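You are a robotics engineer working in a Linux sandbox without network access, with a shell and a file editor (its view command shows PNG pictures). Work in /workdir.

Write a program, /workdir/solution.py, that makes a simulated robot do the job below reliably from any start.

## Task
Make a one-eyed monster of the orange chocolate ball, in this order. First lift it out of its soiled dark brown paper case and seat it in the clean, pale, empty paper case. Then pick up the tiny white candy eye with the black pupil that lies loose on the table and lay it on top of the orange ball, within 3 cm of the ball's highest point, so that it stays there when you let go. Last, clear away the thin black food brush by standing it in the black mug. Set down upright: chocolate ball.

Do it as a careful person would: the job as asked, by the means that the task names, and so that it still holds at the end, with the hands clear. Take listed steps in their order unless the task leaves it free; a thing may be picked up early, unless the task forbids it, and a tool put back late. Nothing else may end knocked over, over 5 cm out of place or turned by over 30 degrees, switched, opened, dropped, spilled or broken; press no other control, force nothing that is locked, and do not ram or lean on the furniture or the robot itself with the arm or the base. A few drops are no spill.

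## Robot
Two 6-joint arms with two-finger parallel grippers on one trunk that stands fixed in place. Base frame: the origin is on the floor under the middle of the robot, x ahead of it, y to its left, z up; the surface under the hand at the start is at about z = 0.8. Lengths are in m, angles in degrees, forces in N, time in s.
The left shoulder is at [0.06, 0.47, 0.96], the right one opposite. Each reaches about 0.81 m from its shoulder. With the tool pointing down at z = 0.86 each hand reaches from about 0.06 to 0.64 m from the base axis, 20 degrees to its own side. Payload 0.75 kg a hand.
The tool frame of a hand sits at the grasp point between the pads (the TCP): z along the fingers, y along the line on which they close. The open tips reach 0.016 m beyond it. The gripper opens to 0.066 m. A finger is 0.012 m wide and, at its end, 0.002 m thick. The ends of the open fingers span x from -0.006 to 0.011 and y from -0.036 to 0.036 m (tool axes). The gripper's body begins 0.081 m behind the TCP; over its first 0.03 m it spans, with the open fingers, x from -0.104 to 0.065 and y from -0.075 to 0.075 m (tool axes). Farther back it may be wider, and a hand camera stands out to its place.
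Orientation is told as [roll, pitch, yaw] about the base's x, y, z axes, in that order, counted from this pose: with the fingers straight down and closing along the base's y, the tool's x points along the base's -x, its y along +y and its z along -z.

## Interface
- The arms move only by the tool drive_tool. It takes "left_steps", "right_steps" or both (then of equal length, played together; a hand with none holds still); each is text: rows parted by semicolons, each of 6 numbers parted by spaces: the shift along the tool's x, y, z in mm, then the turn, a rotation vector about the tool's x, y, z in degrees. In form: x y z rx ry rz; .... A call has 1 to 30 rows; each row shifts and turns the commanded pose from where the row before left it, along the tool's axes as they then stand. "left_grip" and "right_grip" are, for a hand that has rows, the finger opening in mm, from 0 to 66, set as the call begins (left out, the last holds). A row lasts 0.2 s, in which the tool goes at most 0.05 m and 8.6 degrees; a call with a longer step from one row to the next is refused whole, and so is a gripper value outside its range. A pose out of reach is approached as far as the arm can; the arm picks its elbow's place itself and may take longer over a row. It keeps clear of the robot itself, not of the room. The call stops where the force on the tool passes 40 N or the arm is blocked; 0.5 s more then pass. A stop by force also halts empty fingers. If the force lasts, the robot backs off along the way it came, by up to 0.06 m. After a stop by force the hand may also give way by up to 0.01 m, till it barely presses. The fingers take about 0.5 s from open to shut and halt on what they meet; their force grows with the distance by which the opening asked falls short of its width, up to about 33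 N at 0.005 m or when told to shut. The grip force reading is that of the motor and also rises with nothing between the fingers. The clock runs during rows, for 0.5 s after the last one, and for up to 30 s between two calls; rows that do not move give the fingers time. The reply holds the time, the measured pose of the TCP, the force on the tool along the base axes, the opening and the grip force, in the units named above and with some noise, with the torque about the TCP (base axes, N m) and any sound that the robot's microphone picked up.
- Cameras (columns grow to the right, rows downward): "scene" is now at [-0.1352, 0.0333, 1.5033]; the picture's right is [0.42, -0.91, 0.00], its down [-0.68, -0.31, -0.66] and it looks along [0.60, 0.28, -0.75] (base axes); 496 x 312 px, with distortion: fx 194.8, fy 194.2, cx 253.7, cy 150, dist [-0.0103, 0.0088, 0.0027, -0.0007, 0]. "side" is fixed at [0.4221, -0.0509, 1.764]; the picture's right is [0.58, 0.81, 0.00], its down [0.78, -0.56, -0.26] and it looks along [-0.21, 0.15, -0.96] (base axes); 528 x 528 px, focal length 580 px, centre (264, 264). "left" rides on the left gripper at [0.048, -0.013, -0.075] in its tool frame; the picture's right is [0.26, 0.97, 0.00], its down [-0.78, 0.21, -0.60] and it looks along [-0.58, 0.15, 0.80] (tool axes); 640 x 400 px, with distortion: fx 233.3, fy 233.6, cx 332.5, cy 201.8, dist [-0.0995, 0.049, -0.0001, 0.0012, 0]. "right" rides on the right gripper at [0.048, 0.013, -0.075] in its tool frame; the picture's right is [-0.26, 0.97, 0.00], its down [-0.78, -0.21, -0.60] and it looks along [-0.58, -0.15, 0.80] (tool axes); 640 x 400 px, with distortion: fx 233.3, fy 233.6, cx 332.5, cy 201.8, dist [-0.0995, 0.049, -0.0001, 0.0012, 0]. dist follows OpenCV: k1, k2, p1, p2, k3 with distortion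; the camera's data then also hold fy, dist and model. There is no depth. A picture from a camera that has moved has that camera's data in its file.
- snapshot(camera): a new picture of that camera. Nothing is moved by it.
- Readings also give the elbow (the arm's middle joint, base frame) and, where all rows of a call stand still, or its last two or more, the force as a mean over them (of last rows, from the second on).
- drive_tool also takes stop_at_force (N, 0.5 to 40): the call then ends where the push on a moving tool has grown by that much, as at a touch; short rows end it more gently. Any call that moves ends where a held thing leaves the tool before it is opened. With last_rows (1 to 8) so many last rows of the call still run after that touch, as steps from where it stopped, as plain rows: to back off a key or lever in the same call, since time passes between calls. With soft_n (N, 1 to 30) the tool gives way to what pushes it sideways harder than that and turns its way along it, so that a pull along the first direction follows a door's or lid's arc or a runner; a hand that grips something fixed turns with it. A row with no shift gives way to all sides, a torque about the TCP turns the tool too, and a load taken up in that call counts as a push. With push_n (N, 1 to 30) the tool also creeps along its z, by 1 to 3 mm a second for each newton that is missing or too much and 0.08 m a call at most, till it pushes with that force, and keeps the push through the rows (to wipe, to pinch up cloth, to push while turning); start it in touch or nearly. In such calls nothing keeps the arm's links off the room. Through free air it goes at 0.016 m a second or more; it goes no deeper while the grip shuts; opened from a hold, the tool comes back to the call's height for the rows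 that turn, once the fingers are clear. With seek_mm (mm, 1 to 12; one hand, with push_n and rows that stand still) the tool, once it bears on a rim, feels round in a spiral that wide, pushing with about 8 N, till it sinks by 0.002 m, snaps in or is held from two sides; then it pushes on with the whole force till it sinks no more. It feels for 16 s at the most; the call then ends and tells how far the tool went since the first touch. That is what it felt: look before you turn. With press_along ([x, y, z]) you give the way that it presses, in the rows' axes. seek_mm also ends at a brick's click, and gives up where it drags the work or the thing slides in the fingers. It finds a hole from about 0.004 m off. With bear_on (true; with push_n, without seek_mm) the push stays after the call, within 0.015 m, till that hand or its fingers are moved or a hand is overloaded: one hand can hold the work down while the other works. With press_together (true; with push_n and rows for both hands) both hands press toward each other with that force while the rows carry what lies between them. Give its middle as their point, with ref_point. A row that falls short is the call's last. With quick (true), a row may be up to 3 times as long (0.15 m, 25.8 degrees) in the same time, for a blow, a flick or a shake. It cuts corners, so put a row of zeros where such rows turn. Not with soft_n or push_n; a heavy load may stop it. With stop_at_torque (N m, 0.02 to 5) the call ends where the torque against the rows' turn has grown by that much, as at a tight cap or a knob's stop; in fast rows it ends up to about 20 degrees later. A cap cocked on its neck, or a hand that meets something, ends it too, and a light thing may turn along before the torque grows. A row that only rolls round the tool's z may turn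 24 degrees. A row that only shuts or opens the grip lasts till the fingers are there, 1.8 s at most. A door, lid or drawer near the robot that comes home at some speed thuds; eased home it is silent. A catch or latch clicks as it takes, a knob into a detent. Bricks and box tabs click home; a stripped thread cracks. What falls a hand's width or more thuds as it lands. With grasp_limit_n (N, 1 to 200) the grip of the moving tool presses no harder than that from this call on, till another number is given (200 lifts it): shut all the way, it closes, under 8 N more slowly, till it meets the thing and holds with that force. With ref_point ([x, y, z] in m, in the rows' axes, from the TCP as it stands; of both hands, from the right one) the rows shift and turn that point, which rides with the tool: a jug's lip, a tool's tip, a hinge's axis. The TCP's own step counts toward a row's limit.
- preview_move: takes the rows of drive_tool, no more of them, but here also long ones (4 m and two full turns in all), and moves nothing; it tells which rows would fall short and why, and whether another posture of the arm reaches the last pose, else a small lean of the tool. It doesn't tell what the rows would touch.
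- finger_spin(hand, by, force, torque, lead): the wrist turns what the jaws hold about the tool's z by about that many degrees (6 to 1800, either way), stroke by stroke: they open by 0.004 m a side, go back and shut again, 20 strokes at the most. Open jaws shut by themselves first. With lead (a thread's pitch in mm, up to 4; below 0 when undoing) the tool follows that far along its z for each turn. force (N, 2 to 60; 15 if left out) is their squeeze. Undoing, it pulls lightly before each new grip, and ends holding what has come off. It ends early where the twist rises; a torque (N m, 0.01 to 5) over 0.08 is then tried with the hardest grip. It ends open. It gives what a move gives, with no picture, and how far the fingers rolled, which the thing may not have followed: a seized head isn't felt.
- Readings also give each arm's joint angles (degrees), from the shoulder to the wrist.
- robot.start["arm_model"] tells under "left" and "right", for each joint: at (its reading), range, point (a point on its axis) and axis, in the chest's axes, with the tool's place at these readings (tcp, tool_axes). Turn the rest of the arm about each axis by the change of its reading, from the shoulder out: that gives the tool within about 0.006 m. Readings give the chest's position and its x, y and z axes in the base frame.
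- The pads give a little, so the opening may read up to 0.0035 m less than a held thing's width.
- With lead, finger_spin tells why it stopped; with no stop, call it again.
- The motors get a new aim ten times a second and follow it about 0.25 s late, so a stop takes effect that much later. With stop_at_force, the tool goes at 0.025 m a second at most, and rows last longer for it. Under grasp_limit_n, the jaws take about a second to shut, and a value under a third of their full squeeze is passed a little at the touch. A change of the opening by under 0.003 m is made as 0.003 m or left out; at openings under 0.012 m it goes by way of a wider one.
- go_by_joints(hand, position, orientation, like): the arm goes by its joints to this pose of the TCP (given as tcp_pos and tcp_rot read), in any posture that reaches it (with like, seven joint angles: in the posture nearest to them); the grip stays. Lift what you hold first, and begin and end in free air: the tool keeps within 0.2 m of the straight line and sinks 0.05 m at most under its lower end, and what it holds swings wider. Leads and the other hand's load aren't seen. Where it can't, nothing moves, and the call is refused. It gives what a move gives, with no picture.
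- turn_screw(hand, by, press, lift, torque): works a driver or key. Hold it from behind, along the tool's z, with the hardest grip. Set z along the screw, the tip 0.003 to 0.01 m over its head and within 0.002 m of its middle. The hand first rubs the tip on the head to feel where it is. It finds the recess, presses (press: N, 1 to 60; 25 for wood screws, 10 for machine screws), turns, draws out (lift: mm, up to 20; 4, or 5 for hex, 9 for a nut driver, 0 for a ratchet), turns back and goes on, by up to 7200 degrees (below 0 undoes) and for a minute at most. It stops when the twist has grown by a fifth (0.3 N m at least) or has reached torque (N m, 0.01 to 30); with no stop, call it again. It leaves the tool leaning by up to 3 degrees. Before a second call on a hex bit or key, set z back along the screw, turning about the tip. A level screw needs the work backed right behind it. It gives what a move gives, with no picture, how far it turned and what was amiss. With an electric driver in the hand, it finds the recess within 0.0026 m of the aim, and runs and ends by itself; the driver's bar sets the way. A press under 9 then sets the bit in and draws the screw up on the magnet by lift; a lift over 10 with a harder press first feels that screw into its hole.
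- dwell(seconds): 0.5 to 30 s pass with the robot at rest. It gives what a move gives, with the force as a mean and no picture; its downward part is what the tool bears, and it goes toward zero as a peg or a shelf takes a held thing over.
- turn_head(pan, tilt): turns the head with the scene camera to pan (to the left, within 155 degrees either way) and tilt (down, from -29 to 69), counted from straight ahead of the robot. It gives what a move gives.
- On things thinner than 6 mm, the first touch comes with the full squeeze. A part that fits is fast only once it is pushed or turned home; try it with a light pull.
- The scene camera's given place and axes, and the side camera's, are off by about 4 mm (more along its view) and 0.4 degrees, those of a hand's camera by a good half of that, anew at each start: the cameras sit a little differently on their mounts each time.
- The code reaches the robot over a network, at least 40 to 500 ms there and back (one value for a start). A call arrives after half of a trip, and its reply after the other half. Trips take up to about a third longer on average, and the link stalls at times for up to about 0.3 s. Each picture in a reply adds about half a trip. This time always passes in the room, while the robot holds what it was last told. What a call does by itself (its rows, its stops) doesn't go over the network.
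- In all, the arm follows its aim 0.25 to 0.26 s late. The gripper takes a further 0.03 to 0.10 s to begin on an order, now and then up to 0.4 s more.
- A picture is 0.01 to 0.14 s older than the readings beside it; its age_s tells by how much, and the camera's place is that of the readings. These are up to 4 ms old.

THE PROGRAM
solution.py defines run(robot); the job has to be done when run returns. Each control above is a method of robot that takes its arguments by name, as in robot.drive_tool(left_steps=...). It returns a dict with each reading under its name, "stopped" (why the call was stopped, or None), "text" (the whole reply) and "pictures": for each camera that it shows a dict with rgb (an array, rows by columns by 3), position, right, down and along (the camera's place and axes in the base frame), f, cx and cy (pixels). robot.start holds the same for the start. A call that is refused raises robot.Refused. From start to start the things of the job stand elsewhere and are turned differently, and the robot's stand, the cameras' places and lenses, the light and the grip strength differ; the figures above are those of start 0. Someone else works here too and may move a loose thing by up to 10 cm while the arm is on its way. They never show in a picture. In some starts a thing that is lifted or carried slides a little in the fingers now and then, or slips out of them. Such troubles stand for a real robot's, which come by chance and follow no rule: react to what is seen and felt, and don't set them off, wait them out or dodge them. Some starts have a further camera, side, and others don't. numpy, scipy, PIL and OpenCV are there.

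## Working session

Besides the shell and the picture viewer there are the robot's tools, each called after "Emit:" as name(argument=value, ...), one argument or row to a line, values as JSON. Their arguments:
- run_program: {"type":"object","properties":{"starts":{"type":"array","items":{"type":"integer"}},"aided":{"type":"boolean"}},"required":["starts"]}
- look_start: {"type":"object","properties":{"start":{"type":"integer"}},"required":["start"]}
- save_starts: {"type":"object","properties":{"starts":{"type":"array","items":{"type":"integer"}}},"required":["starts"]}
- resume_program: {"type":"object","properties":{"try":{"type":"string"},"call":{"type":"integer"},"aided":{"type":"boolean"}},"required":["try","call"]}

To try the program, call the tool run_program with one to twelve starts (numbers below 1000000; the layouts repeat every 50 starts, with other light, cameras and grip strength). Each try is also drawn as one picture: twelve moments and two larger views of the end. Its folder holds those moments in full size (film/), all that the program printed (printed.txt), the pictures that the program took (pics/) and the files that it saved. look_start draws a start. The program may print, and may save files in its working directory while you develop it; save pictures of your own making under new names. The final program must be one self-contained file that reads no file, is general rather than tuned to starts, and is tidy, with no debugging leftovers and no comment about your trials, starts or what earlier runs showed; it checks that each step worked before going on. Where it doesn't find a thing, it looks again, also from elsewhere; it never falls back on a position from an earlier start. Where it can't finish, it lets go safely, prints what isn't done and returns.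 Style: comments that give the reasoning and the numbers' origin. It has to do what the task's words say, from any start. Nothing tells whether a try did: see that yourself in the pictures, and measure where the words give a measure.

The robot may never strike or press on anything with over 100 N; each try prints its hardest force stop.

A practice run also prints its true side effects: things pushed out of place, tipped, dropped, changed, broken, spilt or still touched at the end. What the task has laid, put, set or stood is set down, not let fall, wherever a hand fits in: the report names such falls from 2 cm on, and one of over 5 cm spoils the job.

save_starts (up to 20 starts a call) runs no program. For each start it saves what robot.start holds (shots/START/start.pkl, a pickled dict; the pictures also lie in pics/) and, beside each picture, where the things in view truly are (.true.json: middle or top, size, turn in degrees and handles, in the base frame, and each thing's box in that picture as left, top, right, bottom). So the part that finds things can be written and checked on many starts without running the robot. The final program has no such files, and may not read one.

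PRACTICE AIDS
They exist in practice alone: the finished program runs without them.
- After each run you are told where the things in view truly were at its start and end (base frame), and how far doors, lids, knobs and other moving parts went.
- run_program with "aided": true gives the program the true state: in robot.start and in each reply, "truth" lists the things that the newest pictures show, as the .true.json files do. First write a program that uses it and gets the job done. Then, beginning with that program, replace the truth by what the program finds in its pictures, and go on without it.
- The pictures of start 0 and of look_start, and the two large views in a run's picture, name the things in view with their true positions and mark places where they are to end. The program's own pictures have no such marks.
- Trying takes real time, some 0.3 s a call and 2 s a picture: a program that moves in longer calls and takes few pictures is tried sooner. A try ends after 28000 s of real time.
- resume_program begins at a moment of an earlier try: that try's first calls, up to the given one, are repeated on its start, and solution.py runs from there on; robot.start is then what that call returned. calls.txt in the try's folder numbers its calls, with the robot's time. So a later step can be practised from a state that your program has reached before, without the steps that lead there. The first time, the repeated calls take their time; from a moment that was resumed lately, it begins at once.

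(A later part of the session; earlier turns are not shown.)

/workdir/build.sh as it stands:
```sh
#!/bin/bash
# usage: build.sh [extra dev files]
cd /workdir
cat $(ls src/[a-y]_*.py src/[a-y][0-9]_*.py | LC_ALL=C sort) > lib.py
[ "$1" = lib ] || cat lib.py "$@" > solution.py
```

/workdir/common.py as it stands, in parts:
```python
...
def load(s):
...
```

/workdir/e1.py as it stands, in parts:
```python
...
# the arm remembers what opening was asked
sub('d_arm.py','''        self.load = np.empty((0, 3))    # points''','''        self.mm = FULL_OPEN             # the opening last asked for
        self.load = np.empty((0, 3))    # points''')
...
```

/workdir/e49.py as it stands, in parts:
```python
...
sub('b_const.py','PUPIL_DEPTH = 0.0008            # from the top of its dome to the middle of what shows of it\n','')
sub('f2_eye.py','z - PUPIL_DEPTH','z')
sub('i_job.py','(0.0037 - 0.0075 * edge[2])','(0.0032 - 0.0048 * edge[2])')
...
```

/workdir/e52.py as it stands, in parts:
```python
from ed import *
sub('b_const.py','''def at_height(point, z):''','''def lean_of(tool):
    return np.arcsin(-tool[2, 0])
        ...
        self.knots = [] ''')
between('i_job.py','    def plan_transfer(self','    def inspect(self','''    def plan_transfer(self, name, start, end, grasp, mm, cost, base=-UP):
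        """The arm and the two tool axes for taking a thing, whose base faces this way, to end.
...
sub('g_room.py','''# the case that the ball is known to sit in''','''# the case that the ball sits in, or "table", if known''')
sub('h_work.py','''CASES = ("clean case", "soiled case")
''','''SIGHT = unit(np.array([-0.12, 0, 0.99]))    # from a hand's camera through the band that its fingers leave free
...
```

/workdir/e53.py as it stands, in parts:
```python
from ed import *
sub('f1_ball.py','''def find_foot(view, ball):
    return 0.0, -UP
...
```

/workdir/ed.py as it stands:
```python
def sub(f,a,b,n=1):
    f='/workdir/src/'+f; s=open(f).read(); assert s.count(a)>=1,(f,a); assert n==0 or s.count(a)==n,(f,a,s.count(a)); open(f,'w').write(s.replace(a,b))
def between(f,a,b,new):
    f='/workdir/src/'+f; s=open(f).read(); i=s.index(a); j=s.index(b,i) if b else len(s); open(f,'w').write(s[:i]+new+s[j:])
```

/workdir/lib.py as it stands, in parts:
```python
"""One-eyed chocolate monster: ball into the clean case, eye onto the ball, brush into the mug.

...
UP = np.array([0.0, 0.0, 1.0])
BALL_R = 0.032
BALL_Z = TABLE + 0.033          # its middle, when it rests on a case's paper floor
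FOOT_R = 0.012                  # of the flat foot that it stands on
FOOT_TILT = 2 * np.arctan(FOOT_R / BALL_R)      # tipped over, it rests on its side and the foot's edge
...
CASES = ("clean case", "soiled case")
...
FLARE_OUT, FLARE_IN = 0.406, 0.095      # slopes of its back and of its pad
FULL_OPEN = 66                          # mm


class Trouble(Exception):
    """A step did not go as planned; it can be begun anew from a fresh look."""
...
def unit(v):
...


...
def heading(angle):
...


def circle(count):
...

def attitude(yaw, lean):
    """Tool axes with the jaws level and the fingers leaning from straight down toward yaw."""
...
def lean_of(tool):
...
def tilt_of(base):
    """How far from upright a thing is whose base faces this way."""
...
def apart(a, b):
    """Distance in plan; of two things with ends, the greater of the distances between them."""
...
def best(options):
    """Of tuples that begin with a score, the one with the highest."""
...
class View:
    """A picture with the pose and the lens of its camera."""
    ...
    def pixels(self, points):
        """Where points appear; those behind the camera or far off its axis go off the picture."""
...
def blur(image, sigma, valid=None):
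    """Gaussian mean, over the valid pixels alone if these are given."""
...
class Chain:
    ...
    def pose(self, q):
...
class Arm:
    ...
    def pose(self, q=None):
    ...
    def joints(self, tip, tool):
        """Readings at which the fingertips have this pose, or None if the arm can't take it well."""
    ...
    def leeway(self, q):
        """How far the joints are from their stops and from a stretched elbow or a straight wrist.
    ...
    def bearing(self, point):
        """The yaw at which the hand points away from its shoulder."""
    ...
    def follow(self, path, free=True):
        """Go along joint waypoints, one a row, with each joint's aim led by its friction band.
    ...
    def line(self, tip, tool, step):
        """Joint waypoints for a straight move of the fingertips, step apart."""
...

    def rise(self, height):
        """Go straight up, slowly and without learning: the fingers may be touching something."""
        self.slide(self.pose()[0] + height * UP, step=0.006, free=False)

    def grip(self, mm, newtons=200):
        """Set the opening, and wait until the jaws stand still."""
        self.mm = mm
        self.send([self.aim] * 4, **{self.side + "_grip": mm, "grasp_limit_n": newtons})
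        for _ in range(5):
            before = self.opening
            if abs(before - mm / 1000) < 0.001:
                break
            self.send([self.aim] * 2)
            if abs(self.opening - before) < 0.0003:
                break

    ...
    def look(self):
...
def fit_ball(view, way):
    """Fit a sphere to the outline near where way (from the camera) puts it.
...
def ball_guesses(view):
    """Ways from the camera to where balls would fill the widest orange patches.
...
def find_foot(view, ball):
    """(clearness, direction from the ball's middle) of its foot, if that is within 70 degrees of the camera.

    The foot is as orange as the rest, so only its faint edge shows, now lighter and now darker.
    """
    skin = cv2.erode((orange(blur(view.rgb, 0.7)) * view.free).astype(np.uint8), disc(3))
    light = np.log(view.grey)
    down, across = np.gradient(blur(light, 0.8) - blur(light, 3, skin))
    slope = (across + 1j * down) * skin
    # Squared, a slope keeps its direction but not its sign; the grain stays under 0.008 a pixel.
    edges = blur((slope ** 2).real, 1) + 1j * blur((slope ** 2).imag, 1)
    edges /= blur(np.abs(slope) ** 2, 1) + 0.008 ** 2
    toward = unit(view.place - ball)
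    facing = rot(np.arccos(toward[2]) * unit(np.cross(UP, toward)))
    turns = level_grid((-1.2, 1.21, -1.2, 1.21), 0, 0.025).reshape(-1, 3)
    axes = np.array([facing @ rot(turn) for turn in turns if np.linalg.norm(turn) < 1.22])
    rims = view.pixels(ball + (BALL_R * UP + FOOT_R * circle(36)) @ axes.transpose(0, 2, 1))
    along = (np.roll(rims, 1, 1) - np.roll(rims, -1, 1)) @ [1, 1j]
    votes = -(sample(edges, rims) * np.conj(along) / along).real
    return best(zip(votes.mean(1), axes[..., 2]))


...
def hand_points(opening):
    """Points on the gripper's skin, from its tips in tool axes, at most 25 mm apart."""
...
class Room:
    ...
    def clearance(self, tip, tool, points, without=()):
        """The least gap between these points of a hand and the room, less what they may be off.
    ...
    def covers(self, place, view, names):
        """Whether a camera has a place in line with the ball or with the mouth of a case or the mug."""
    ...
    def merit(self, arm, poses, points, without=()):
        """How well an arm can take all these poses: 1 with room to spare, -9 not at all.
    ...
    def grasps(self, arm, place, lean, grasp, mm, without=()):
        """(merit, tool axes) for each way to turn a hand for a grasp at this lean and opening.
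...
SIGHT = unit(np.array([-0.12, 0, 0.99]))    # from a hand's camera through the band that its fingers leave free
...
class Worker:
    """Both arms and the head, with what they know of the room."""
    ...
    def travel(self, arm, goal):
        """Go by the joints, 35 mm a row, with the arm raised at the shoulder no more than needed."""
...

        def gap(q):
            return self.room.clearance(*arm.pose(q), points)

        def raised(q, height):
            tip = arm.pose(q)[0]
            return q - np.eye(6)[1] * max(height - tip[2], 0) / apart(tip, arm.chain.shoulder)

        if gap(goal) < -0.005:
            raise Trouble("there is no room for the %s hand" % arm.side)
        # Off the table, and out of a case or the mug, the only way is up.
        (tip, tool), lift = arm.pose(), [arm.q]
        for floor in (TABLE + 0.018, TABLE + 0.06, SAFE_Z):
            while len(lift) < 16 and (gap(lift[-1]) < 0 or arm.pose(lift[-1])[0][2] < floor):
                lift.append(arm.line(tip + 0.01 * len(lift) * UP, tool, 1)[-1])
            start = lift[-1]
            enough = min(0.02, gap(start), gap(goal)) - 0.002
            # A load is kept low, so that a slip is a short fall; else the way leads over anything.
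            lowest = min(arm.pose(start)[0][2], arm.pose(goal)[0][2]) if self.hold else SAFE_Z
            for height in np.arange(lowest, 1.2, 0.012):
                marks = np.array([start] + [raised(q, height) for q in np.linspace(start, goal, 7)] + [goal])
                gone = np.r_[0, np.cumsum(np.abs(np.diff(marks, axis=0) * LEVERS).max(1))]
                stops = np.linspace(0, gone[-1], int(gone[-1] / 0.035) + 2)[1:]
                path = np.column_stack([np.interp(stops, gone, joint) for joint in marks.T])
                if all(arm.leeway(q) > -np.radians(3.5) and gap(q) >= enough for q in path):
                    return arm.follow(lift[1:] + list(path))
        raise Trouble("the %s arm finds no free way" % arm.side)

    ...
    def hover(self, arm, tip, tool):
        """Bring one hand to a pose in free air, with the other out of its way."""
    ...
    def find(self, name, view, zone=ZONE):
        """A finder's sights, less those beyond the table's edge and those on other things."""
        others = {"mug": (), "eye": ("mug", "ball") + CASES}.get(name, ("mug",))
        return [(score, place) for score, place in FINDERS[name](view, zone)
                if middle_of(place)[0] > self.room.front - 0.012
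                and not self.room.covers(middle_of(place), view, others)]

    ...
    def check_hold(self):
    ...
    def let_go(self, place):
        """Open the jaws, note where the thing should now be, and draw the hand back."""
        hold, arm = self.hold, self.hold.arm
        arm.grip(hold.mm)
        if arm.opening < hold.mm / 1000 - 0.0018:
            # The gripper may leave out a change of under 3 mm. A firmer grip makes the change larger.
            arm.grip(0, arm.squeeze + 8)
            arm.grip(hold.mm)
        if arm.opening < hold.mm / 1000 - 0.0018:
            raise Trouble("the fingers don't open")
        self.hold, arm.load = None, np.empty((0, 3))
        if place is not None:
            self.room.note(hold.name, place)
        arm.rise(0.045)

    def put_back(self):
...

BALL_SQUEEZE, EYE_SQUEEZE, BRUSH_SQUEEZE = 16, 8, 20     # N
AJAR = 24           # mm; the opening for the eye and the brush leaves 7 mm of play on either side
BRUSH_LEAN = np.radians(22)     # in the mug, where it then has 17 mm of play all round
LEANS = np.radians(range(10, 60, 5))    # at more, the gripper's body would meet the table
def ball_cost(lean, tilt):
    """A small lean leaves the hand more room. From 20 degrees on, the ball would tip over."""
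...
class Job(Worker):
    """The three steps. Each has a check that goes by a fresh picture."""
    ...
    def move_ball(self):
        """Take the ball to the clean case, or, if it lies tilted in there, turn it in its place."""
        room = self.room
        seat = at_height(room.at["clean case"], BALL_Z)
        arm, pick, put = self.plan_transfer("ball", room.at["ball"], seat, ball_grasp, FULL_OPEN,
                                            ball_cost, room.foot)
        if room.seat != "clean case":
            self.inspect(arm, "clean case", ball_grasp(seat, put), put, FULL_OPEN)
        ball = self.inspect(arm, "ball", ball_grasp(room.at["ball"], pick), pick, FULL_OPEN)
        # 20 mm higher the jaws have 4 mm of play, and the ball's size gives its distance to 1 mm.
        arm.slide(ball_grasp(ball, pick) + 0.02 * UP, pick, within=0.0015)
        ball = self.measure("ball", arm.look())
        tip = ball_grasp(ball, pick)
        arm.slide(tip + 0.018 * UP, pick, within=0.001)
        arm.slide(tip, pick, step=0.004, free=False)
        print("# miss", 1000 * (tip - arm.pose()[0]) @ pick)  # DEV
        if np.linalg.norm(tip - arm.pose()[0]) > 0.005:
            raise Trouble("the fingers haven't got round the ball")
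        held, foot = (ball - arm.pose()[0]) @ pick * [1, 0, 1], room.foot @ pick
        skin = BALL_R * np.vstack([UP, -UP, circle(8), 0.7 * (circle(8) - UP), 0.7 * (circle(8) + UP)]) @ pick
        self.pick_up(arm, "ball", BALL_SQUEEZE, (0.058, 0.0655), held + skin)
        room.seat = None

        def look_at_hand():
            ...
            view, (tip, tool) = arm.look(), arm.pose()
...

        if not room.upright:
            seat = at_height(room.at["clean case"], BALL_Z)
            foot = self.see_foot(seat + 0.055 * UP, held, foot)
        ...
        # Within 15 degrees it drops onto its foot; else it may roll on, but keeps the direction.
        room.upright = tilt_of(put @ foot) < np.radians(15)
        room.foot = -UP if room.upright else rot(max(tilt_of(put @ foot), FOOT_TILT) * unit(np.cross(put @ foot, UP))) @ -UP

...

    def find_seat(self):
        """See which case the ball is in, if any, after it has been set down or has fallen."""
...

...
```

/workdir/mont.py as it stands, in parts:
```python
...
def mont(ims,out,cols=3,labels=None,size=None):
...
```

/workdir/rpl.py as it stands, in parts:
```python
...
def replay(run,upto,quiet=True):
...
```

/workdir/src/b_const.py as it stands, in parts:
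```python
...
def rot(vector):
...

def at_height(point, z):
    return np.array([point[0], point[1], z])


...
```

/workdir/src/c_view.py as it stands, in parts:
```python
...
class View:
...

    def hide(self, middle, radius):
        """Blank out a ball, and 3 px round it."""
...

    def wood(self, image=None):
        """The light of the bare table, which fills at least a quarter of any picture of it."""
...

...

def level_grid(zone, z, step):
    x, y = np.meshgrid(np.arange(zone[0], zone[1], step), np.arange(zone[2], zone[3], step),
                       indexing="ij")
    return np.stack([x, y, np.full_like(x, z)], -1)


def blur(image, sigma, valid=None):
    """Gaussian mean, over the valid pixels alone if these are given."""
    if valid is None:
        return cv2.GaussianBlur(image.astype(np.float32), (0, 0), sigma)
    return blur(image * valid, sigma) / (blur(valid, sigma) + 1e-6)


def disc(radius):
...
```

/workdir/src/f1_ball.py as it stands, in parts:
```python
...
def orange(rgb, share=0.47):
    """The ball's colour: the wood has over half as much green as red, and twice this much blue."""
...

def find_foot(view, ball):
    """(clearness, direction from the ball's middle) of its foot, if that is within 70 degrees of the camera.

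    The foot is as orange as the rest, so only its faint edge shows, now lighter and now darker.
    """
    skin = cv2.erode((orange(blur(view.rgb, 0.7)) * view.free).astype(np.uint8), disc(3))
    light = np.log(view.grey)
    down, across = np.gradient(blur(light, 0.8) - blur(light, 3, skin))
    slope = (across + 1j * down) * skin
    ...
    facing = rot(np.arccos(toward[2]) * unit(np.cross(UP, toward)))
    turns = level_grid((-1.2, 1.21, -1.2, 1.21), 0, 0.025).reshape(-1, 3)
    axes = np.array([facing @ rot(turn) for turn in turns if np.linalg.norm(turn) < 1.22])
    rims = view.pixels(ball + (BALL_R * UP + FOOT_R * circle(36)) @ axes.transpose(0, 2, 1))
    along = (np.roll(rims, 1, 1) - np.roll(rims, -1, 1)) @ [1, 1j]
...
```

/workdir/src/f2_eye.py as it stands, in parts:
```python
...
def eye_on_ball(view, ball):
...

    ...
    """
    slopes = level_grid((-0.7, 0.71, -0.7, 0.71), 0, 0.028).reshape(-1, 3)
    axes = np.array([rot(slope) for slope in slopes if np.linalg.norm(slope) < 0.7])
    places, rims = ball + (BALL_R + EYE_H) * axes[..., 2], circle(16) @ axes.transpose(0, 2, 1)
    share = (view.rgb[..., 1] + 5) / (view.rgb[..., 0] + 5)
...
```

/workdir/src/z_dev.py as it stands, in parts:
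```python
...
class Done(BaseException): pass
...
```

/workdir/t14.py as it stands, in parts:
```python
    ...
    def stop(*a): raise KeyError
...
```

View /workdir/pics/a.png

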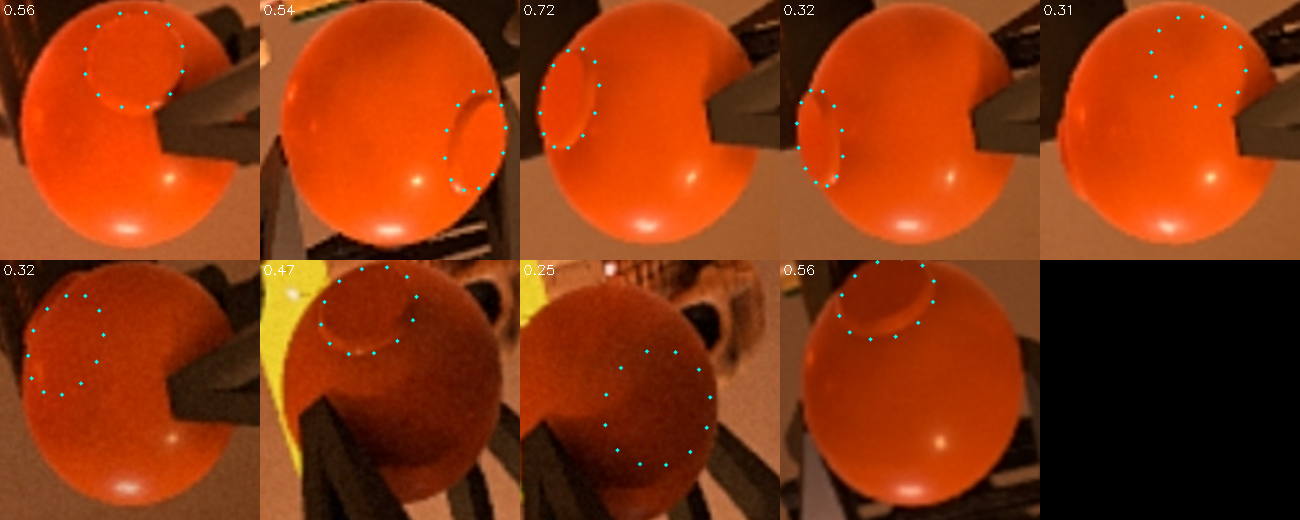

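```bash
cd /workdir && cat > e54.py <<'E'
from ed import *
sub('f1_ball.py','''    light = np.log(view.grey)
    down, across = np.gradient(blur(light, 0.8) - blur(light, 3, skin))
    slope = (across + 1j * down) * skin
''','''    down, across = (slope - blur(slope, 3, skin) for slope in np.gradient(blur(np.log(view.grey), 0.8)))
    slope = (across + 1j * down) * skin
''')
E
python e54.py && ./build.sh lib && python t66.py && cat > t67.py <<'E'
import pickle,numpy as np,glob,re
from lib import *
sc=[]
for d in sorted(glob.glob('runs/022_*')):
    ns=[int(l[:3]) for l in open(d+'/out.txt') if '# seated' in l][:1]
    start,log=pickle.load(open(d+'/log.pkl','rb'))
    for n in ns:
        v=View(list(log[n-1][2]['pictures'].values())[0])
        way,share=max((fit_ball(v,g) for g in ball_guesses(v) if np.linalg.norm(g)<0.4),key=lambda a:a[1])
        sc.append(find_foot(v,v.place+way)[0])
print(np.round(sc,2))
E
python t67.py
```

```text
023_start1 79 0.538 27 tilt 54 56
023_start2 85 0.552 44 tilt 96 102
023_start4 92 0.695 46 tilt 64 60
023_start4 120 0.337 52 tilt 78 77
023_start4 148 0.263 43 tilt 96 91
023_start5 81 0.289 39 tilt 57 34
023_start5 112 0.446 39 tilt 42 42
023_start5 139 0.185 63 tilt 33 53
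023_start6 79 0.549 42 tilt 41 35
[0.29 0.41 0.61 0.34 0.31 0.58 0.52 0.42 0.56 0.17 0.62]
```

```bash
cd /workdir && cat >> t67.py <<'E'
from mont import mont
ims=[];lab=[]
for d in sorted(glob.glob('runs/022_*'))[:6]:
    ns=[int(l[:3]) for l in open(d+'/out.txt') if '# seated' in l][:1]
    start,log=pickle.load(open(d+'/log.pkl','rb'))
    for n in ns:
        p=list(log[n-1][2]['pictures'].values())[0];v=View(p)
        way,share=max((fit_ball(v,g) for g in ball_guesses(v) if np.linalg.norm(g)<0.4),key=lambda a:a[1]); ball=v.place+way
        c,d=find_foot(v,ball)
        im=cv2.resize(p['rgb'],None,fx=3,fy=3,interpolation=cv2.INTER_CUBIC)
        a=unit(np.cross(d,UP)); 
        for q in v.pixels(ball+BALL_R*d+FOOT_R*circle(12)[:,:2]@[a,np.cross(a,d)]): cv2.circle(im,tuple((3*q+1).astype(int)),2,(0,255,255),-1)
        m=(3*v.pixels(ball)).astype(int); ims.append(im[max(m[1]-170,0):m[1]+170,m[0]-170:m[0]+170]); lab.append('%.2f'%c)
mont(ims,'pics/a.png',6,labels=lab,size=(240,240))
E
python t67.py
```

```text
[0.29 0.41 0.61 0.34 0.31 0.58 0.52 0.42 0.56 0.17 0.62]
```

View /workdir/pics/a.png

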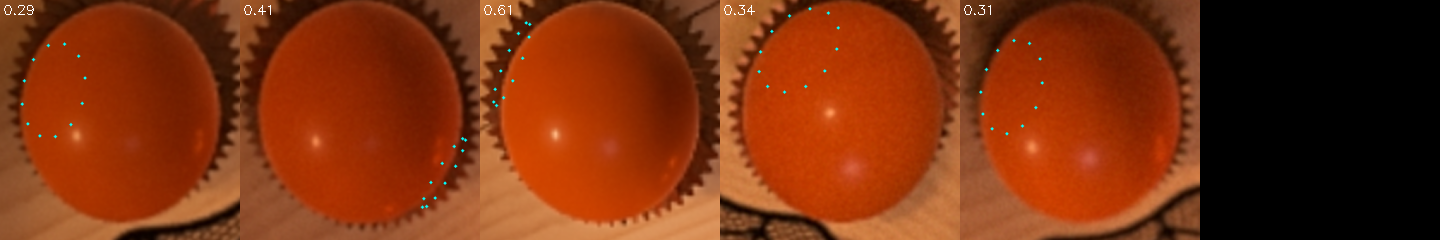

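```bash
cd /workdir && cat > e55.py <<'E'
from ed import *
between('f1_ball.py','def find_foot','    down, across','''def find_foot(view, ball):
    """(clearness, direction from the ball's middle) of a foot that faces the camera within 55 degrees.

    The foot is as orange as the rest, so only its faint edge shows, now lighter and now darker.
    """
    skin = view.outline(ball, BALL_R) * view.free * orange(blur(view.rgb, 0.7))
    skin = cv2.erode(skin, disc(4))
''')
sub('f1_ball.py','''    turns = level_grid((-1.2, 1.21, -1.2, 1.21), 0, 0.025).reshape(-1, 3)
    axes = np.array([facing @ rot(turn) for turn in turns if np.linalg.norm(turn) < 1.22])
''','''    axes = facing @ tilts(np.radians(55))
''')
sub('f2_eye.py','''    slopes = level_grid((-0.7, 0.71, -0.7, 0.71), 0, 0.028).reshape(-1, 3)
    axes = np.array([rot(slope) for slope in slopes if np.linalg.norm(slope) < 0.7])
''','''    axes = tilts(np.radians(40))
''')
sub('b_const.py','''def at_height(point, z):''','''def level_grid(zone, z, step):
    x, y = np.meshgrid(np.arange(zone[0], zone[1], step), np.arange(zone[2], zone[3], step),
                       indexing="ij")
    return np.stack([x, y, np.full_like(x, z)], -1)


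def tilts(most, step=0.028):
    """Axes tilted every way from upright, by up to most; a step is 1 mm on the ball."""
    turns = level_grid((-most, most, -most, most), 0, step).reshape(-1, 3)
    return np.array([rot(turn) for turn in turns if np.linalg.norm(turn) < most])


def at_height(point, z):''')
between('c_view.py','def level_grid','def blur','')
between('c_view.py','    def hide(self','    def wood','''    def outline(self, middle, radius):
        """A mask of the pixels that a ball covers."""
        way = middle - self.place
        first = unit(np.cross(way, self.axes[:, 1]))
        out = circle(40)[:, :2] @ [first, unit(np.cross(way, first))]
        size = np.tan(np.arcsin(min(radius / np.linalg.norm(way), 0.9)))
        corners = np.round(self.pixels(self.place + unit(way) + size * out)).astype(np.int32)
        return cv2.fillPoly(np.zeros_like(self.free), [corners], 1)

    def hide(self, middle, radius):
        """Blank out a ball, and 3 px round it."""
        self.free[cv2.dilate(self.outline(middle, radius), disc(3)) > 0] = 0

''')
E
cat ed.py; python e55.py && ./build.sh lib && python t66.py && python t67.py
```

```text
def sub(f,a,b,n=1):
    f='/workdir/src/'+f; s=open(f).read(); assert s.count(a)>=1,(f,a); assert n==0 or s.count(a)==n,(f,a,s.count(a)); open(f,'w').write(s.replace(a,b))
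def between(f,a,b,new):
    f='/workdir/src/'+f; s=open(f).read(); i=s.index(a); j=s.index(b,i) if b else len(s); open(f,'w').write(s[:i]+new+s[j:])
023_start1 79 0.549 27 tilt 54 56
023_start2 85 0.316 44 tilt 96 102
023_start4 92 0.4 48 tilt 64 60
023_start4 120 0.234 52 tilt 77 77
023_start4 148 0.193 45 tilt 101 91
023_start5 81 0.171 33 tilt 68 34
023_start5 112 0.432 36 tilt 45 42
023_start5 139 0.145 8 tilt 90 53
023_start6 79 0.493 43 tilt 40 35
[0.15 0.12 0.1  0.11 0.13 0.05 0.15 0.08 0.12 0.13 0.02]
```

```bash
cd /workdir && cat > t68.py <<'E'
from rpl import *
import time
for run,n in (('023_start1',76),('023_start2',81),('023_start5',77)):
    job=replay(run,n); room=job.room
    case=room.at['clean case']
    for arm in job.arms:
      other=job.arms[arm is job.arms[0]]
      for h in (0.055,0.09):
        place=at_height(case,BALL_Z+h); held=np.array([0.001,0,-0.0065])
        def poses(hand, offset):
            points = hand_points(0.064)
            tools = [attitude(hand.bearing(place) + np.radians(turn), np.radians(lean))
                     for turn in range(-75, 76, 15) for lean in range(20, 111, 10)]
            return [tool for tool in tools if room.merit(hand, [(place - tool @ offset, tool)], points) > 0.2]
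        A,B=poses(arm,held),poses(other,0.2*SIGHT+other.lens_place)
        W=np.array([-(b@SIGHT)@a for a in A for b in B if a[:,2]@b[:,2]<0.2])
        out=[]
        for L in (15,35):
            down=-UP@attitude(0,np.radians(L)); 
            C=np.array([down]+[rot(FOOT_TILT*w)@-UP@attitude(0,np.radians(L)) for w in circle(8)])
            out.append(np.degrees(np.arccos((C@W.T).max(1))).round().astype(int) if len(W) else None)
        print(run,arm.side,h,len(A),len(B),len(W),*out)
E
timeout 500 python t68.py
```

```text
Traceback (most recent call last):
  File "/workdir/t68.py", line 4, in <module>
    job=replay(run,n); room=job.room
  File "/workdir/rpl.py", line 19, in replay
    with contextlib.redirect_stdout(io.StringIO() if quiet else sys.stdout): lib.run(R())
                                                                             ~~~~~~~^^^^^
  File "/workdir/lib.py", line 2041, in run
    while undone and job.achieve(*steps[undone[0]]):
                     ~~~~~~~~~~~^^^^^^^^^^^^^^^^^^^
  File "/workdir/lib.py", line 2024, in achieve
    step()
    ~~~~^^
  File "/workdir/lib.py", line 1675, in move_ball
    case, put = self.deliver("clean case", go_to, find)
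                ~~~~~~~~~~~~^^^^^^^^^^^^^^^^^^^^^^^^^^^
  File "/workdir/lib.py", line 1606, in deliver
    place = find(before)
  File "/workdir/lib.py", line 1662, in find
    rhythm, place = find_pleats(look_at_hand(), case)
                                ~~~~~~~~~~~~^^
  File "/workdir/lib.py", line 1646, in look_at_hand
    view, (tip, tool) = arm.look(), arm.pose()
                        ~~~~~~~~^^
  File "/workdir/lib.py", line 538, in look
    view = View(self.robot.snapshot(camera=self.side)["pictures"][self.side])
                ~~~~~~~~~~~~~~~~~~~^^^^^^^^^^^^^^^^^^
  File "/workdir/rpl.py", line 12, in call
    assert log[k[0]][0]==name,(k[0],name,log[k[0]][0]); k[0]+=1; return log[k[0]-1][2]
           ^^^^^^^^^^^^^^^^^^
AssertionError: (48, 'snapshot', 'drive_tool')
```

```bash
cd /workdir && sed -i "s/(('023_start1',76),('023_start2',81),('023_start5',77))/(('023_start1',35),('023_start5',35))/" t68.py && timeout 500 python t68.py
```

```text
023_start1 right 0.055 35 72 841 [39 15 43 66 63 37  8  8  8] [52 29 45 69 80 52 25 18 11]
023_start1 right 0.09 39 78 1277 [19  5 25 51 44 24  6  7  6] [39 13 30 52 62 36  7  8  8]
023_start1 left 0.055 54 44 514 [58 52 81 72 48 29 23 18 32] [73 65 94 68 42 35 39 37 48]
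023_start1 left 0.09 69 47 1156 [29 28 41 37 35 15  8  7  7] [48 43 24 18 21 25 13 10 23]
023_start5 right 0.055 37 72 938 [41 24 48 74 71 43 16  7  4] [57 32 47 73 87 58 34 24 17]
023_start5 right 0.09 40 83 1438 [25  9 34 57 53 27  3  4  2] [41 18 31 55 70 42 15  7  5]
023_start5 left 0.055 54 43 546 [59 50 79 66 46 25 22 24 32] [70 63 88 59 36 32 35 40 48]
023_start5 left 0.09 69 47 1206 [32 26 43 37 36 16  4  4  5] [50 41 26 17 21 22 12 17 23]
```

```bash
cd /workdir && cat > t69.py <<'E'
from rpl import *
import lib
lib.find_foot=lambda v,b:(0.0,-UP)
lib.Done=Stop
exec(open('x4.py').read(),lib.__dict__)
_t=Worker.travel
def tr(self,arm,goal):
    try: return _t(self,arm,goal)
    except Trouble as e:
        tip,tool=arm.pose(goal); pts=np.vstack([hand_points(arm.opening),arm.load])
        print(e,1000*tip,np.degrees(lean_of(tool)),[(n,round(self.room.clearance(tip,tool,pts,[n]),4)) for n in self.room.at],{k:1000*v for k,v in self.room.at.items() if 'case' in k},np.degrees(arm.q),np.degrees(arm.leeway(arm.q)),self.room.clearance(*arm.pose(),pts),file=sys.stderr); raise
Worker.travel=tr
job=replay('023_start4',150)
E
timeout 500 python t69.py 2>&1 | cut -c1-600
```

```text
there is no room for the left hand [459.8  70.5 870.2] 89.67471828948268 [('mug', np.float64(-0.008)), ('soiled case', np.float64(-0.008)), ('clean case', np.float64(-0.008)), ('eye', np.float64(-0.008)), ('brush', np.float64(-0.0026))] {'soiled case': array([483.3, -99.5, 829. ]), 'clean case': array([456.4,  97.1, 829. ])} [  53.7   36.1  119.6 -156.5   67.   166.6] 4.36806110001158 0.010825624321478934
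```

```bash
cd /workdir && cat > e56.py <<'E'
from ed import *
between('d_arm.py','    def rise(self','    def grip','''    def raised(self, q, z):
        """These joints, with the arm lifted at the shoulder until the tips are about at z."""
        tip = self.pose(q)[0]
        return q - np.eye(6)[1] * max(z - tip[2], 0) / apart(tip, self.chain.shoulder)

    def upward(self, height):
        """Waypoints straight up, or by the shoulder alone if the wrist is at a stop."""
        tip, tool = self.pose()
        try:
            return self.line(tip + height * UP, tool, 0.006)
        except Trouble:
            return [self.raised(self.q, tip[2] + height)]

    def rise(self, height):
        """Go up slowly and without learning: the fingers may be touching something."""
        self.follow(self.upward(height), free=False)

''')
between('h_work.py','        def raised(q, height):','        if gap(goal)','')
sub('h_work.py','''        (tip, tool), lift = arm.pose(), [arm.q]
''','''        lift = [arm.q]
''')
sub('h_work.py','lift.append(arm.line(tip + 0.01 * len(lift) * UP, tool, 1)[-1])','lift.append(arm.upward(0.01 * len(lift))[-1])')
sub('h_work.py','[raised(q, height) for','[arm.raised(q, height) for')
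between('h_work.py','''        arm.grip(hold.mm)
        if arm.opening <''','        self.hold, arm.load = None','''        arm.grip(hold.mm)
        for height in (0, 0.003, 0.003, 0.004, None):
            if arm.opening > hold.mm / 1000 - 0.0018:
                break
            if height is None:
                raise Trouble("the fingers don't open")
            # The gripper may leave out a change of under 3 mm; a firmer grip makes the change larger.
            # If that doesn't help, the fingers are wedged in a case, which is wider higher up.
            arm.grip(0, BALL_SQUEEZE + 8)
            arm.rise(height)
            arm.grip(hold.mm)
''')
sub('h_work.py','''        others = {"mug": (), "eye": ("mug", "ball") + CASES}.get(name, ("mug",))
''','''        others = {"mug": (), "clean case": ("mug", "soiled case"),
                  "eye": ("mug", "ball") + CASES}.get(name, ("mug",))
''')
sub('i_job.py','''BALL_SQUEEZE, EYE_SQUEEZE, BRUSH_SQUEEZE = 16, 8, 20     # N
AJAR = 24           # mm; the opening for the eye and the brush leaves 7 mm of play on either side
''','')
sub('b_const.py','''FULL_OPEN = 66                          # mm
''','''FULL_OPEN = 66                          # mm
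AJAR = 24                               # mm; leaves the eye and the brush 7 mm of play on either side
BALL_SQUEEZE, EYE_SQUEEZE, BRUSH_SQUEEZE = 16, 8, 20
''')
between('i_job.py','''        if not room.upright:
            seat''','        case, put = self.deliver','''        seen = True
        if not room.upright:
            seen, foot = self.see_foot(seat + 0.09 * UP, held, foot)
            _, put = best((merit - ball_cost(0, tilt_of(tool @ foot)) - 99 * (merit < -5), tool) for lean in LEANS
                          for merit, tool in room.grasps(arm, seat, lean, ball_grasp, FULL_OPEN))
            print("# foot", foot, np.degrees(lean_of(put)), np.degrees(tilt_of(put @ foot)))  # DEV
''')
sub('i_job.py','''        held, foot = (ball''','''        seat = at_height(room.at["clean case"], BALL_Z)
        held, foot = (ball''')
between('i_job.py','''        room.upright = tilt_of(put @ foot)''','    def find_seat','''        tilt = tilt_of(put @ foot)
        room.upright = seen and tilt < np.radians(15)
        room.foot = rot(max(tilt, FOOT_TILT) * heading(np.arctan2(*(put @ foot)[1::-1]) - np.pi / 2)) @ -UP
        if tilt < np.radians(15):
            room.foot = -UP

    def see_foot(self, place, held, guess):
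        """Show the held ball to the other hand: whether its foot was seen, and its way in tool axes."""
        room, arm = self.room, self.hold.arm
        other = self.arms[arm is self.arms[0]]

        def poses(hand, offset):
            """The ways in which a hand can have place at an offset from its tips."""
            points = np.vstack([hand_points(hand.opening), hand.load])
            tools = [attitude(hand.bearing(place) + np.radians(turn), np.radians(lean))
                     for turn in range(-75, 76, 15) for lean in range(20, 111, 10)]
            return [(place - tool @ offset, tool) for tool in tools
                    if room.merit(hand, [(place - tool @ offset, tool)], points) > 0.2]

        # Each pair of poses in which the hands face each other shows one side of the ball.
        pairs = [(-(seeing[1] @ SIGHT) @ shown[1], shown, seeing) for shown, seeing in
                 itertools.product(poses(arm, held), poses(other, 0.2 * SIGHT + other.lens_place))
                 if shown[1][:, 2] @ seeing[1][:, 2] < 0.2]
        ways = tilts(np.pi, 0.25)[..., 2]
        chance = np.exp(3 * ways @ guess) * np.sinc(np.arccos(ways[:, 2]) / np.pi)    # evens out the grid
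        for _ in range(4 if pairs else 0):
            _, side, shown, seeing = best((chance @ (ways @ pair[0] > 0.72), *pair) for pair in pairs)
            self.hover(arm, *shown)
            self.check_hold()
            self.travel(other, other.joints(*seeing))
            view = other.look()
            way, share = fit_ball(view, place - view.place)
            clearness, foot = find_foot(view, view.place + way)
            print("# see foot", np.degrees([np.arccos(side @ guess), lean_of(shown[1]), lean_of(seeing[1])]), share, clearness, np.degrees(tilt_of(foot)))  # DEV
            if share > 0.3 and clearness > 0.25:    # shadows and highlights reach 0.2
                return True, foot @ arm.pose()[1]
            chance *= np.where(ways @ side > 0.72, 0.1, 1)
        return False, unit(chance @ ways)

''')
E
python e56.py && cat > x4.py <<'E'


# test hook: the first carry of the ball is cut short on purpose
_deliver = Job.deliver
def _drop(self, name, go_to, find):
    k = self.__dict__.setdefault('carries', 0)
    if name != 'clean case': return _deliver(self, name, go_to, find)
    self.carries += 1
    if k >= 6: raise Done
    if k: return _deliver(self, name, go_to, find)
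    arm = self.hold.arm; rng = np.random.default_rng(int(abs(arm.pose()[0][0] * 1e6)) + k)
    tip, tool = arm.pose(); ball = self.hold.place; other = max((self.room.at[c] for c in CASES), key=lambda c: apart(c, ball))
    way = unit(at_height(other - ball, 0)); far = rng.uniform(0.0, 1.0) * apart(other, ball)
    self.hover(arm, at_height(self.hold.tip + far * way, self.hold.tip[2] + 0.042), tool)
    arm.grip(66)
    arm.grip(0)
    raise Trouble('TEST drop')
Job.deliver = _drop
Job.place_eye = lambda self: (_ for _ in ()).throw(Done())
E
./build.sh src/z_dev.py x4.py && python - <<'E'
from lib import *
for az in (0,1,2.5):
    d=unit(np.array([np.cos(az),np.sin(az),-1.0]))
    print(d, rot(np.radians(45) * heading(np.arctan2(*d[1::-1]) - np.pi / 2)) @ -UP)
print(len(tilts(np.pi,0.25)))
E
```

```text
[ 0.70710678  0.         -0.70710678] [ 7.07106781e-01  4.32978028e-17 -7.07106781e-01]
[ 0.38205142  0.59500984 -0.70710678] [ 0.38205142  0.59500984 -0.70710678]
[-0.56649408  0.42318371 -0.70710678] [-0.56649408  0.42318371 -0.70710678]
492
```

Emit:
run_program(
  starts=[1,2,4,5,7,9],
  aided=true,
)

```text
start 1: the program ran to its end; ended at 250 s after 102 calls; force stops 0; side effects: used case was pushed out of place; picture: runs/024_start1/film.png
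truly, at the start (base frame, m): chocolate bomb middle [0.48, -0.09, 0.833], turned -90.0 degrees; paper case middle [0.458, 0.07, 0.814], turned -174.0 degrees; candy eye middle [0.445, -0.008, 0.802], turned -169.0 degrees; food brush middle [0.322, 0.027, 0.803], turned -125.0 degrees; mug middle [0.464, 0.215, 0.847], turned 43.0 degrees; soiled paper case middle [0.48, -0.09, 0.814], turned -90.0 degrees
truly, at the end (base frame, m): chocolate bomb middle [0.455, 0.067, 0.833], turned -52.0 degrees; paper case middle [0.458, 0.068, 0.814], turned -173.0 degrees; candy eye middle [0.445, -0.008, 0.802], turned -169.0 degrees; food brush middle [0.322, 0.027, 0.803], turned -125.0 degrees; mug middle [0.464, 0.215, 0.847], turned 43.0 degrees; left eye of the bomb middle [0.707, 0.06, 0.866], turned -79.0 degrees; right eye of the bomb middle [0.715, 0.044, 0.866], turned -116.0 degrees; chocolate bomb with eyes middle [0.713, 0.054, 0.833], turned -90.0 degrees; paper case of the bomb with eyes middle [0.713, 0.05, 0.815], turned -70.0 degrees; skeleton hand ornament middle [0.698, 0.217, 0.821], turned -90.0 degrees; soiled paper case middle [0.499, -0.198, 0.814], turned -1.0 degrees; small bowl middle [0.767, -0.006, 0.82], turned -90.0 degrees; string lights middle [0.811, 0.078, 0.81]; round piping nozzle middle [0.572, -0.394, 0.814], turned -4.0 degrees; short flameless candle middle [0.748, -0.188, 0.875], turned -50.0 degrees; lace cloth middle [0.837, 0.08, 0.8], its own corners [[0.538, 0.48, 0.8], [0.538, -0.32, 0.8], [1.135, -0.32, 0.8], [1.135, 0.48, 0.8]], 100% lying open
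truly, parts that move: right table drawer slides from 0 (shut) to 360 (open) mm: 0 at the start, 0 to 0 on the way, 0 at the end; left table drawer slides from 0 (shut) to 360 (open) mm: 0 at the start, 0 to 0 on the way, 0 at the end; remote off button slides from 0 (shut) to 2 (open) mm: -0 at the start, -0 to -0 on the way, -0 at the end; remote on button slides from 0 (shut) to 2 (open) mm: -0 at the start, -0 to -0 on the way, -0 at the end; string lights switch slides from -12 (shut) to 0 (open) mm: -0 at the start, -0 to -0 on the way, -0 at the end
 49 Trouble: TEST drop

start 2: the program ran to its end; ended at 1127 s after 697 calls; force stops 1, the hardest at 40 N; side effects: bomb tipped; spare case was pushed out of place; used case was pushed out of place; picture: runs/024_start2/film.png
truly, at the start (base frame, m): chocolate bomb middle [0.48, -0.09, 0.833], turned -90.0 degrees; paper case middle [0.472, 0.062, 0.814], turned 48.0 degrees; candy eye middle [0.359, -0.075, 0.802], turned 108.0 degrees; food brush middle [0.388, 0.076, 0.803], turned -91.0 degrees; mug middle [0.443, 0.227, 0.847], turned -153.0 degrees; soiled paper case middle [0.48, -0.09, 0.814], turned -90.0 degrees
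truly, at the end (base frame, m): chocolate bomb middle [0.544, -0.126, 0.832], turned 0.0 degrees; paper case middle [0.545, -0.126, 0.815], turned -31.0 degrees; candy eye middle [0.359, -0.075, 0.802], turned 108.0 degrees; food brush middle [0.388, 0.076, 0.803], turned -91.0 degrees; mug middle [0.443, 0.227, 0.847], turned -153.0 degrees; soiled paper case middle [0.459, -0.172, 0.814], turned -114.0 degrees; round piping nozzle middle [0.572, -0.394, 0.814], turned -4.0 degrees; round-tip piping bag middle [0.569, -0.488, 0.82]; grass piping nozzle middle [0.651, -0.394, 0.814], turned -177.0 degrees; candle remote middle [0.63, 0.57, 0.807], turned -90.0 degrees; right table drawer middle [0.521, -0.27, 0.683], slid to 0.0 (shut 0.0, open 0.36); left table drawer middle [0.521, 0.37, 0.683], slid to 0.0 (shut 0.0, open 0.36)
truly, parts that move: right table drawer slides from 0 (shut) to 360 (open) mm: 0 at the start, 0 to 0 on the way, 0 at the end; left table drawer slides from 0 (shut) to 360 (open) mm: 0 at the start, 0 to 0 on the way, 0 at the end; remote on button slides from 0 (shut) to 2 (open) mm: -0 at the start, -0 to -0 on the way, -0 at the end; remote off button slides from 0 (shut) to 2 (open) mm: -0 at the start, -0 to -0 on the way, -0 at the end; string lights switch slides from -12 (shut) to 0 (open) mm: -0 at the start, -0 to -0 on the way, -0 at the end
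gers don't open
191 Trouble: the fingers don't open
225 Trouble: the fingers don't open
259 Trouble: the fingers don't open
293 Trouble: the fingers don't open
326 Trouble: the fingers don't open
355 Trouble: the fingers don't open
386 Trouble: the fingers don't open
418 Trouble: the fingers don't open
449 Trouble: the fingers don't open
481 Trouble: the fingers don't open
513 Trouble: the fingers don't open
545 Trouble: the fingers don't open
577 Trouble: the fingers don't open
608 Trouble: the fingers don't open
640 Trouble: the fingers don't open
672 Trouble: the fingers don't open
696 Not done: seating the ball in the clean case; laying the eye on the ball; standing the brush in the mug

start 4: the program ran to its end; ended at 207 s after 94 calls; force stops 0; side effects: none; picture: runs/024_start4/film.png
truly, at the start (base frame, m): chocolate bomb middle [0.48, -0.09, 0.833], turned -90.0 degrees; paper case middle [0.449, 0.045, 0.814], turned -71.0 degrees; candy eye middle [0.323, -0.011, 0.802], turned -53.0 degrees; food brush middle [0.33, 0.2, 0.803], turned -142.0 degrees; mug middle [0.468, 0.299, 0.847], turned 113.0 degrees; soiled paper case middle [0.48, -0.09, 0.814], turned -90.0 degrees
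truly, at the end (base frame, m): chocolate bomb middle [0.448, 0.044, 0.833], turned -80.0 degrees; paper case middle [0.448, 0.046, 0.814], turned -69.0 degrees; candy eye middle [0.323, -0.011, 0.802], turned -53.0 degrees; food brush middle [0.33, 0.2, 0.803], turned -142.0 degrees; mug middle [0.468, 0.299, 0.847], turned 113.0 degrees; soiled paper case middle [0.48, -0.09, 0.814], turned -90.0 degrees; left eye of the bomb middle [0.705, 0.06, 0.866], turned -79.0 degrees; right eye of the bomb middle [0.713, 0.043, 0.866], turned -116.0 degrees; chocolate bomb with eyes middle [0.711, 0.053, 0.833], turned -90.0 degrees; paper case of the bomb with eyes middle [0.712, 0.05, 0.815], turned -70.0 degrees; small bowl middle [0.767, -0.006, 0.82], turned -90.0 degrees; skeleton hand ornament middle [0.698, 0.217, 0.821], turned -90.0 degrees; short flameless candle middle [0.748, -0.188, 0.875], turned -50.0 degrees; right table drawer middle [0.521, -0.27, 0.683], slid to 0.0 (shut 0.0, open 0.36); string lights middle [0.811, 0.078, 0.81]; bat stopper middle [0.859, 0.003, 0.934], turned -95.0 degrees
truly, parts that move: right table drawer slides from 0 (shut) to 360 (open) mm: 0 at the start, 0 to 0 on the way, 0 at the end; left table drawer slides from 0 (shut) to 360 (open) mm: 0 at the start, 0 to 0 on the way, 0 at the end; string lights switch slides from -12 (shut) to 0 (open) mm: -0 at the start, -0 to -0 on the way, -0 at the end; remote off button slides from 0 (shut) to 2 (open) mm: -0 at the start, -0 to -0 on the way, -0 at the end; remote on button slides from 0 (shut) to 2 (open) mm: -0 at the start, -0 to -0 on the way, -0 at the end
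 51 Trouble: TEST drop

start 5: the program ran to its end; ended at 240 s after 108 calls; force stops 0; side effects: used case was pushed out of place; picture: runs/024_start5/film.png
truly, at the start (base frame, m): chocolate bomb middle [0.43, -0.09, 0.833], turned -90.0 degrees; paper case middle [0.424, 0.089, 0.814], turned -113.0 degrees; candy eye middle [0.278, -0.086, 0.802], turned -160.0 degrees; food brush middle [0.281, 0.181, 0.803], turned -78.0 degrees; mug middle [0.421, 0.244, 0.847], turned 59.0 degrees; soiled paper case middle [0.43, -0.09, 0.814], turned -90.0 degrees; left eye of the bomb middle [0.655, 0.06, 0.866], turned -79.0 degrees
truly, at the end (base frame, m): chocolate bomb middle [0.427, 0.091, 0.833], turned -103.0 degrees; paper case middle [0.426, 0.089, 0.814], turned -113.0 degrees; candy eye middle [0.278, -0.086, 0.802], turned -160.0 degrees; food brush middle [0.281, 0.181, 0.803], turned -78.0 degrees; mug middle [0.421, 0.244, 0.847], turned 59.0 degrees; left eye of the bomb middle [0.655, 0.06, 0.866], turned -79.0 degrees; right eye of the bomb middle [0.663, 0.043, 0.866], turned -116.0 degrees; chocolate bomb with eyes middle [0.661, 0.053, 0.833], turned -90.0 degrees; paper case of the bomb with eyes middle [0.662, 0.05, 0.815], turned -70.0 degrees; soiled paper case middle [0.42, -0.168, 0.814], turned -127.0 degrees; skeleton hand ornament middle [0.648, 0.218, 0.821], turned -90.0 degrees; small bowl middle [0.717, -0.006, 0.82], turned -90.0 degrees; round piping nozzle middle [0.522, -0.394, 0.814], turned -4.0 degrees; string lights middle [0.761, 0.078, 0.81]; round-tip piping bag middle [0.519, -0.488, 0.82]; lace cloth middle [0.787, 0.08, 0.8], its own corners [[0.488, 0.48, 0.8], [0.488, -0.32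, 0.8], [1.085, -0.32, 0.8], [1.085, 0.48, 0.8]], 100% lying open
truly, parts that move: right table drawer slides from 0 (shut) to 360 (open) mm: 0 at the start, 0 to 0 on the way, 0 at the end; left table drawer slides from 0 (shut) to 360 (open) mm: 0 at the start, 0 to 0 on the way, 0 at the end; remote off button slides from 0 (shut) to 2 (open) mm: -0 at the start, -0 to -0 on the way, -0 at the end; remote on button slides from 0 (shut) to 2 (open) mm: -0 at the start, -0 to -0 on the way, -0 at the end; string lights switch slides from -12 (shut) to 0 (open) mm: -0 at the start, -0 to -0 on the way, -0 at the end
 55 Trouble: TEST drop

start 7: the program ran to its end; ended at 476 s after 188 calls; force stops 0; side effects: spare case was pushed out of place; used case was pushed out of place; picture: runs/024_start7/film.png
truly, at the start (base frame, m): chocolate bomb middle [0.43, -0.09, 0.833], turned -90.0 degrees; paper case middle [0.395, 0.032, 0.814], turned -3.0 degrees; candy eye middle [0.281, 0.002, 0.802], turned 89.0 degrees; food brush middle [0.269, 0.118, 0.803], turned 59.0 degrees; mug middle [0.424, 0.298, 0.847], turned -175.0 degrees; soiled paper case middle [0.43, -0.09, 0.814], turned -90.0 degrees
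truly, at the end (base frame, m): chocolate bomb middle [0.465, -0.16, 0.833], turned 50.0 degrees; paper case middle [0.346, 0.198, 0.814], turned 0.0 degrees; candy eye middle [0.281, 0.002, 0.802], turned 89.0 degrees; food brush middle [0.269, 0.118, 0.803], turned 59.0 degrees; mug middle [0.424, 0.298, 0.847], turned -175.0 degrees; soiled paper case middle [0.462, -0.161, 0.814], turned -68.0 degrees; short flameless candle middle [0.698, -0.188, 0.875], turned -50.0 degrees; round piping nozzle middle [0.522, -0.394, 0.814], turned -4.0 degrees; right table drawer middle [0.471, -0.27, 0.683], slid to 0.0 (shut 0.0, open 0.36); right eye of the bomb middle [0.662, 0.043, 0.867], turned -116.0 degrees; grass piping nozzle middle [0.601, -0.394, 0.814], turned -177.0 degrees; left eye of the bomb middle [0.655, 0.059, 0.867], turned -79.0 degrees; chocolate bomb with eyes middle [0.661, 0.052, 0.834], turned -90.0 degrees; paper case of the bomb with eyes middle [0.661, 0.049, 0.815], turned -70.0 degrees; small bowl middle [0.717, -0.006, 0.82], turned -90.0 degrees; skull stopper middle [0.806, -0.122, 0.945], turned -108.0 degrees
truly, parts that move: right table drawer slides from 0 (shut) to 360 (open) mm: 0 at the start, 0 to 0 on the way, 0 at the end; remote off button slides from 0 (shut) to 2 (open) mm: -0 at the start, -0 to -0 on the way, -0 at the end; remote on button slides from 0 (shut) to 2 (open) mm: -0 at the start, -0 to -0 on the way, -0 at the end; left table drawer slides from 0 (shut) to 360 (open) mm: 0 at the start, 0 to 0 on the way, 0 at the end; string lights switch slides from -12 (shut) to 0 (open) mm: -0 at the start, -0 to -0 on the way, -0 at the end
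 54 Trouble: TEST drop
 78 Trouble: the clean case isn't where it was
 94 Trouble: the clean case isn't where it was

start 9: the program ran to its end; ended at 191 s after 92 calls; force stops 0; side effects: none; picture: runs/024_start9/film.png
truly, at the start (base frame, m): chocolate bomb middle [0.43, -0.09, 0.833], turned -90.0 degrees; paper case middle [0.407, 0.074, 0.814], turned -72.0 degrees; candy eye middle [0.244, -0.076, 0.802], turned -97.0 degrees; food brush middle [0.293, 0.12, 0.803], turned -127.0 degrees; mug middle [0.331, 0.291, 0.847], turned 86.0 degrees; soiled paper case middle [0.43, -0.09, 0.814], turned -90.0 degrees; left eye of the bomb middle [0.655, 0.06, 0.866], turned -79.0 degrees
truly, at the end (base frame, m): chocolate bomb middle [0.408, 0.074, 0.833], turned -91.0 degrees; paper case middle [0.407, 0.074, 0.814], turned -73.0 degrees; candy eye middle [0.244, -0.076, 0.802], turned -97.0 degrees; food brush middle [0.293, 0.12, 0.803], turned -127.0 degrees; mug middle [0.331, 0.291, 0.847], turned 86.0 degrees; soiled paper case middle [0.43, -0.09, 0.814], turned -90.0 degrees; left eye of the bomb middle [0.655, 0.06, 0.866], turned -79.0 degrees; right eye of the bomb middle [0.663, 0.043, 0.866], turned -116.0 degrees; chocolate bomb with eyes middle [0.661, 0.053, 0.833], turned -90.0 degrees; paper case of the bomb with eyes middle [0.662, 0.05, 0.815], turned -70.0 degrees; skeleton hand ornament middle [0.648, 0.218, 0.821], turned -90.0 degrees; small bowl middle [0.717, -0.006, 0.82], turned -90.0 degrees; round piping nozzle middle [0.522, -0.394, 0.814], turned -4.0 degrees; round-tip piping bag middle [0.519, -0.488, 0.82]; string lights middle [0.761, 0.078, 0.81]; grass piping nozzle middle [0.601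, -0.394, 0.814], turned -177.0 degrees
truly, parts that move: right table drawer slides from 0 (shut) to 360 (open) mm: 0 at the start, 0 to 0 on the way, 0 at the end; left table drawer slides from 0 (shut) to 360 (open) mm: 0 at the start, 0 to 0 on the way, 0 at the end; remote off button slides from 0 (shut) to 2 (open) mm: -0 at the start, -0 to -0 on the way, -0 at the end; remote on button slides from 0 (shut) to 2 (open) mm: -0 at the start, -0 to -0 on the way, -0 at the end; string lights switch slides from -12 (shut) to 0 (open) mm: -0 at the start, -0 to -0 on the way, -0 at the end
 50 Trouble: TEST drop
```

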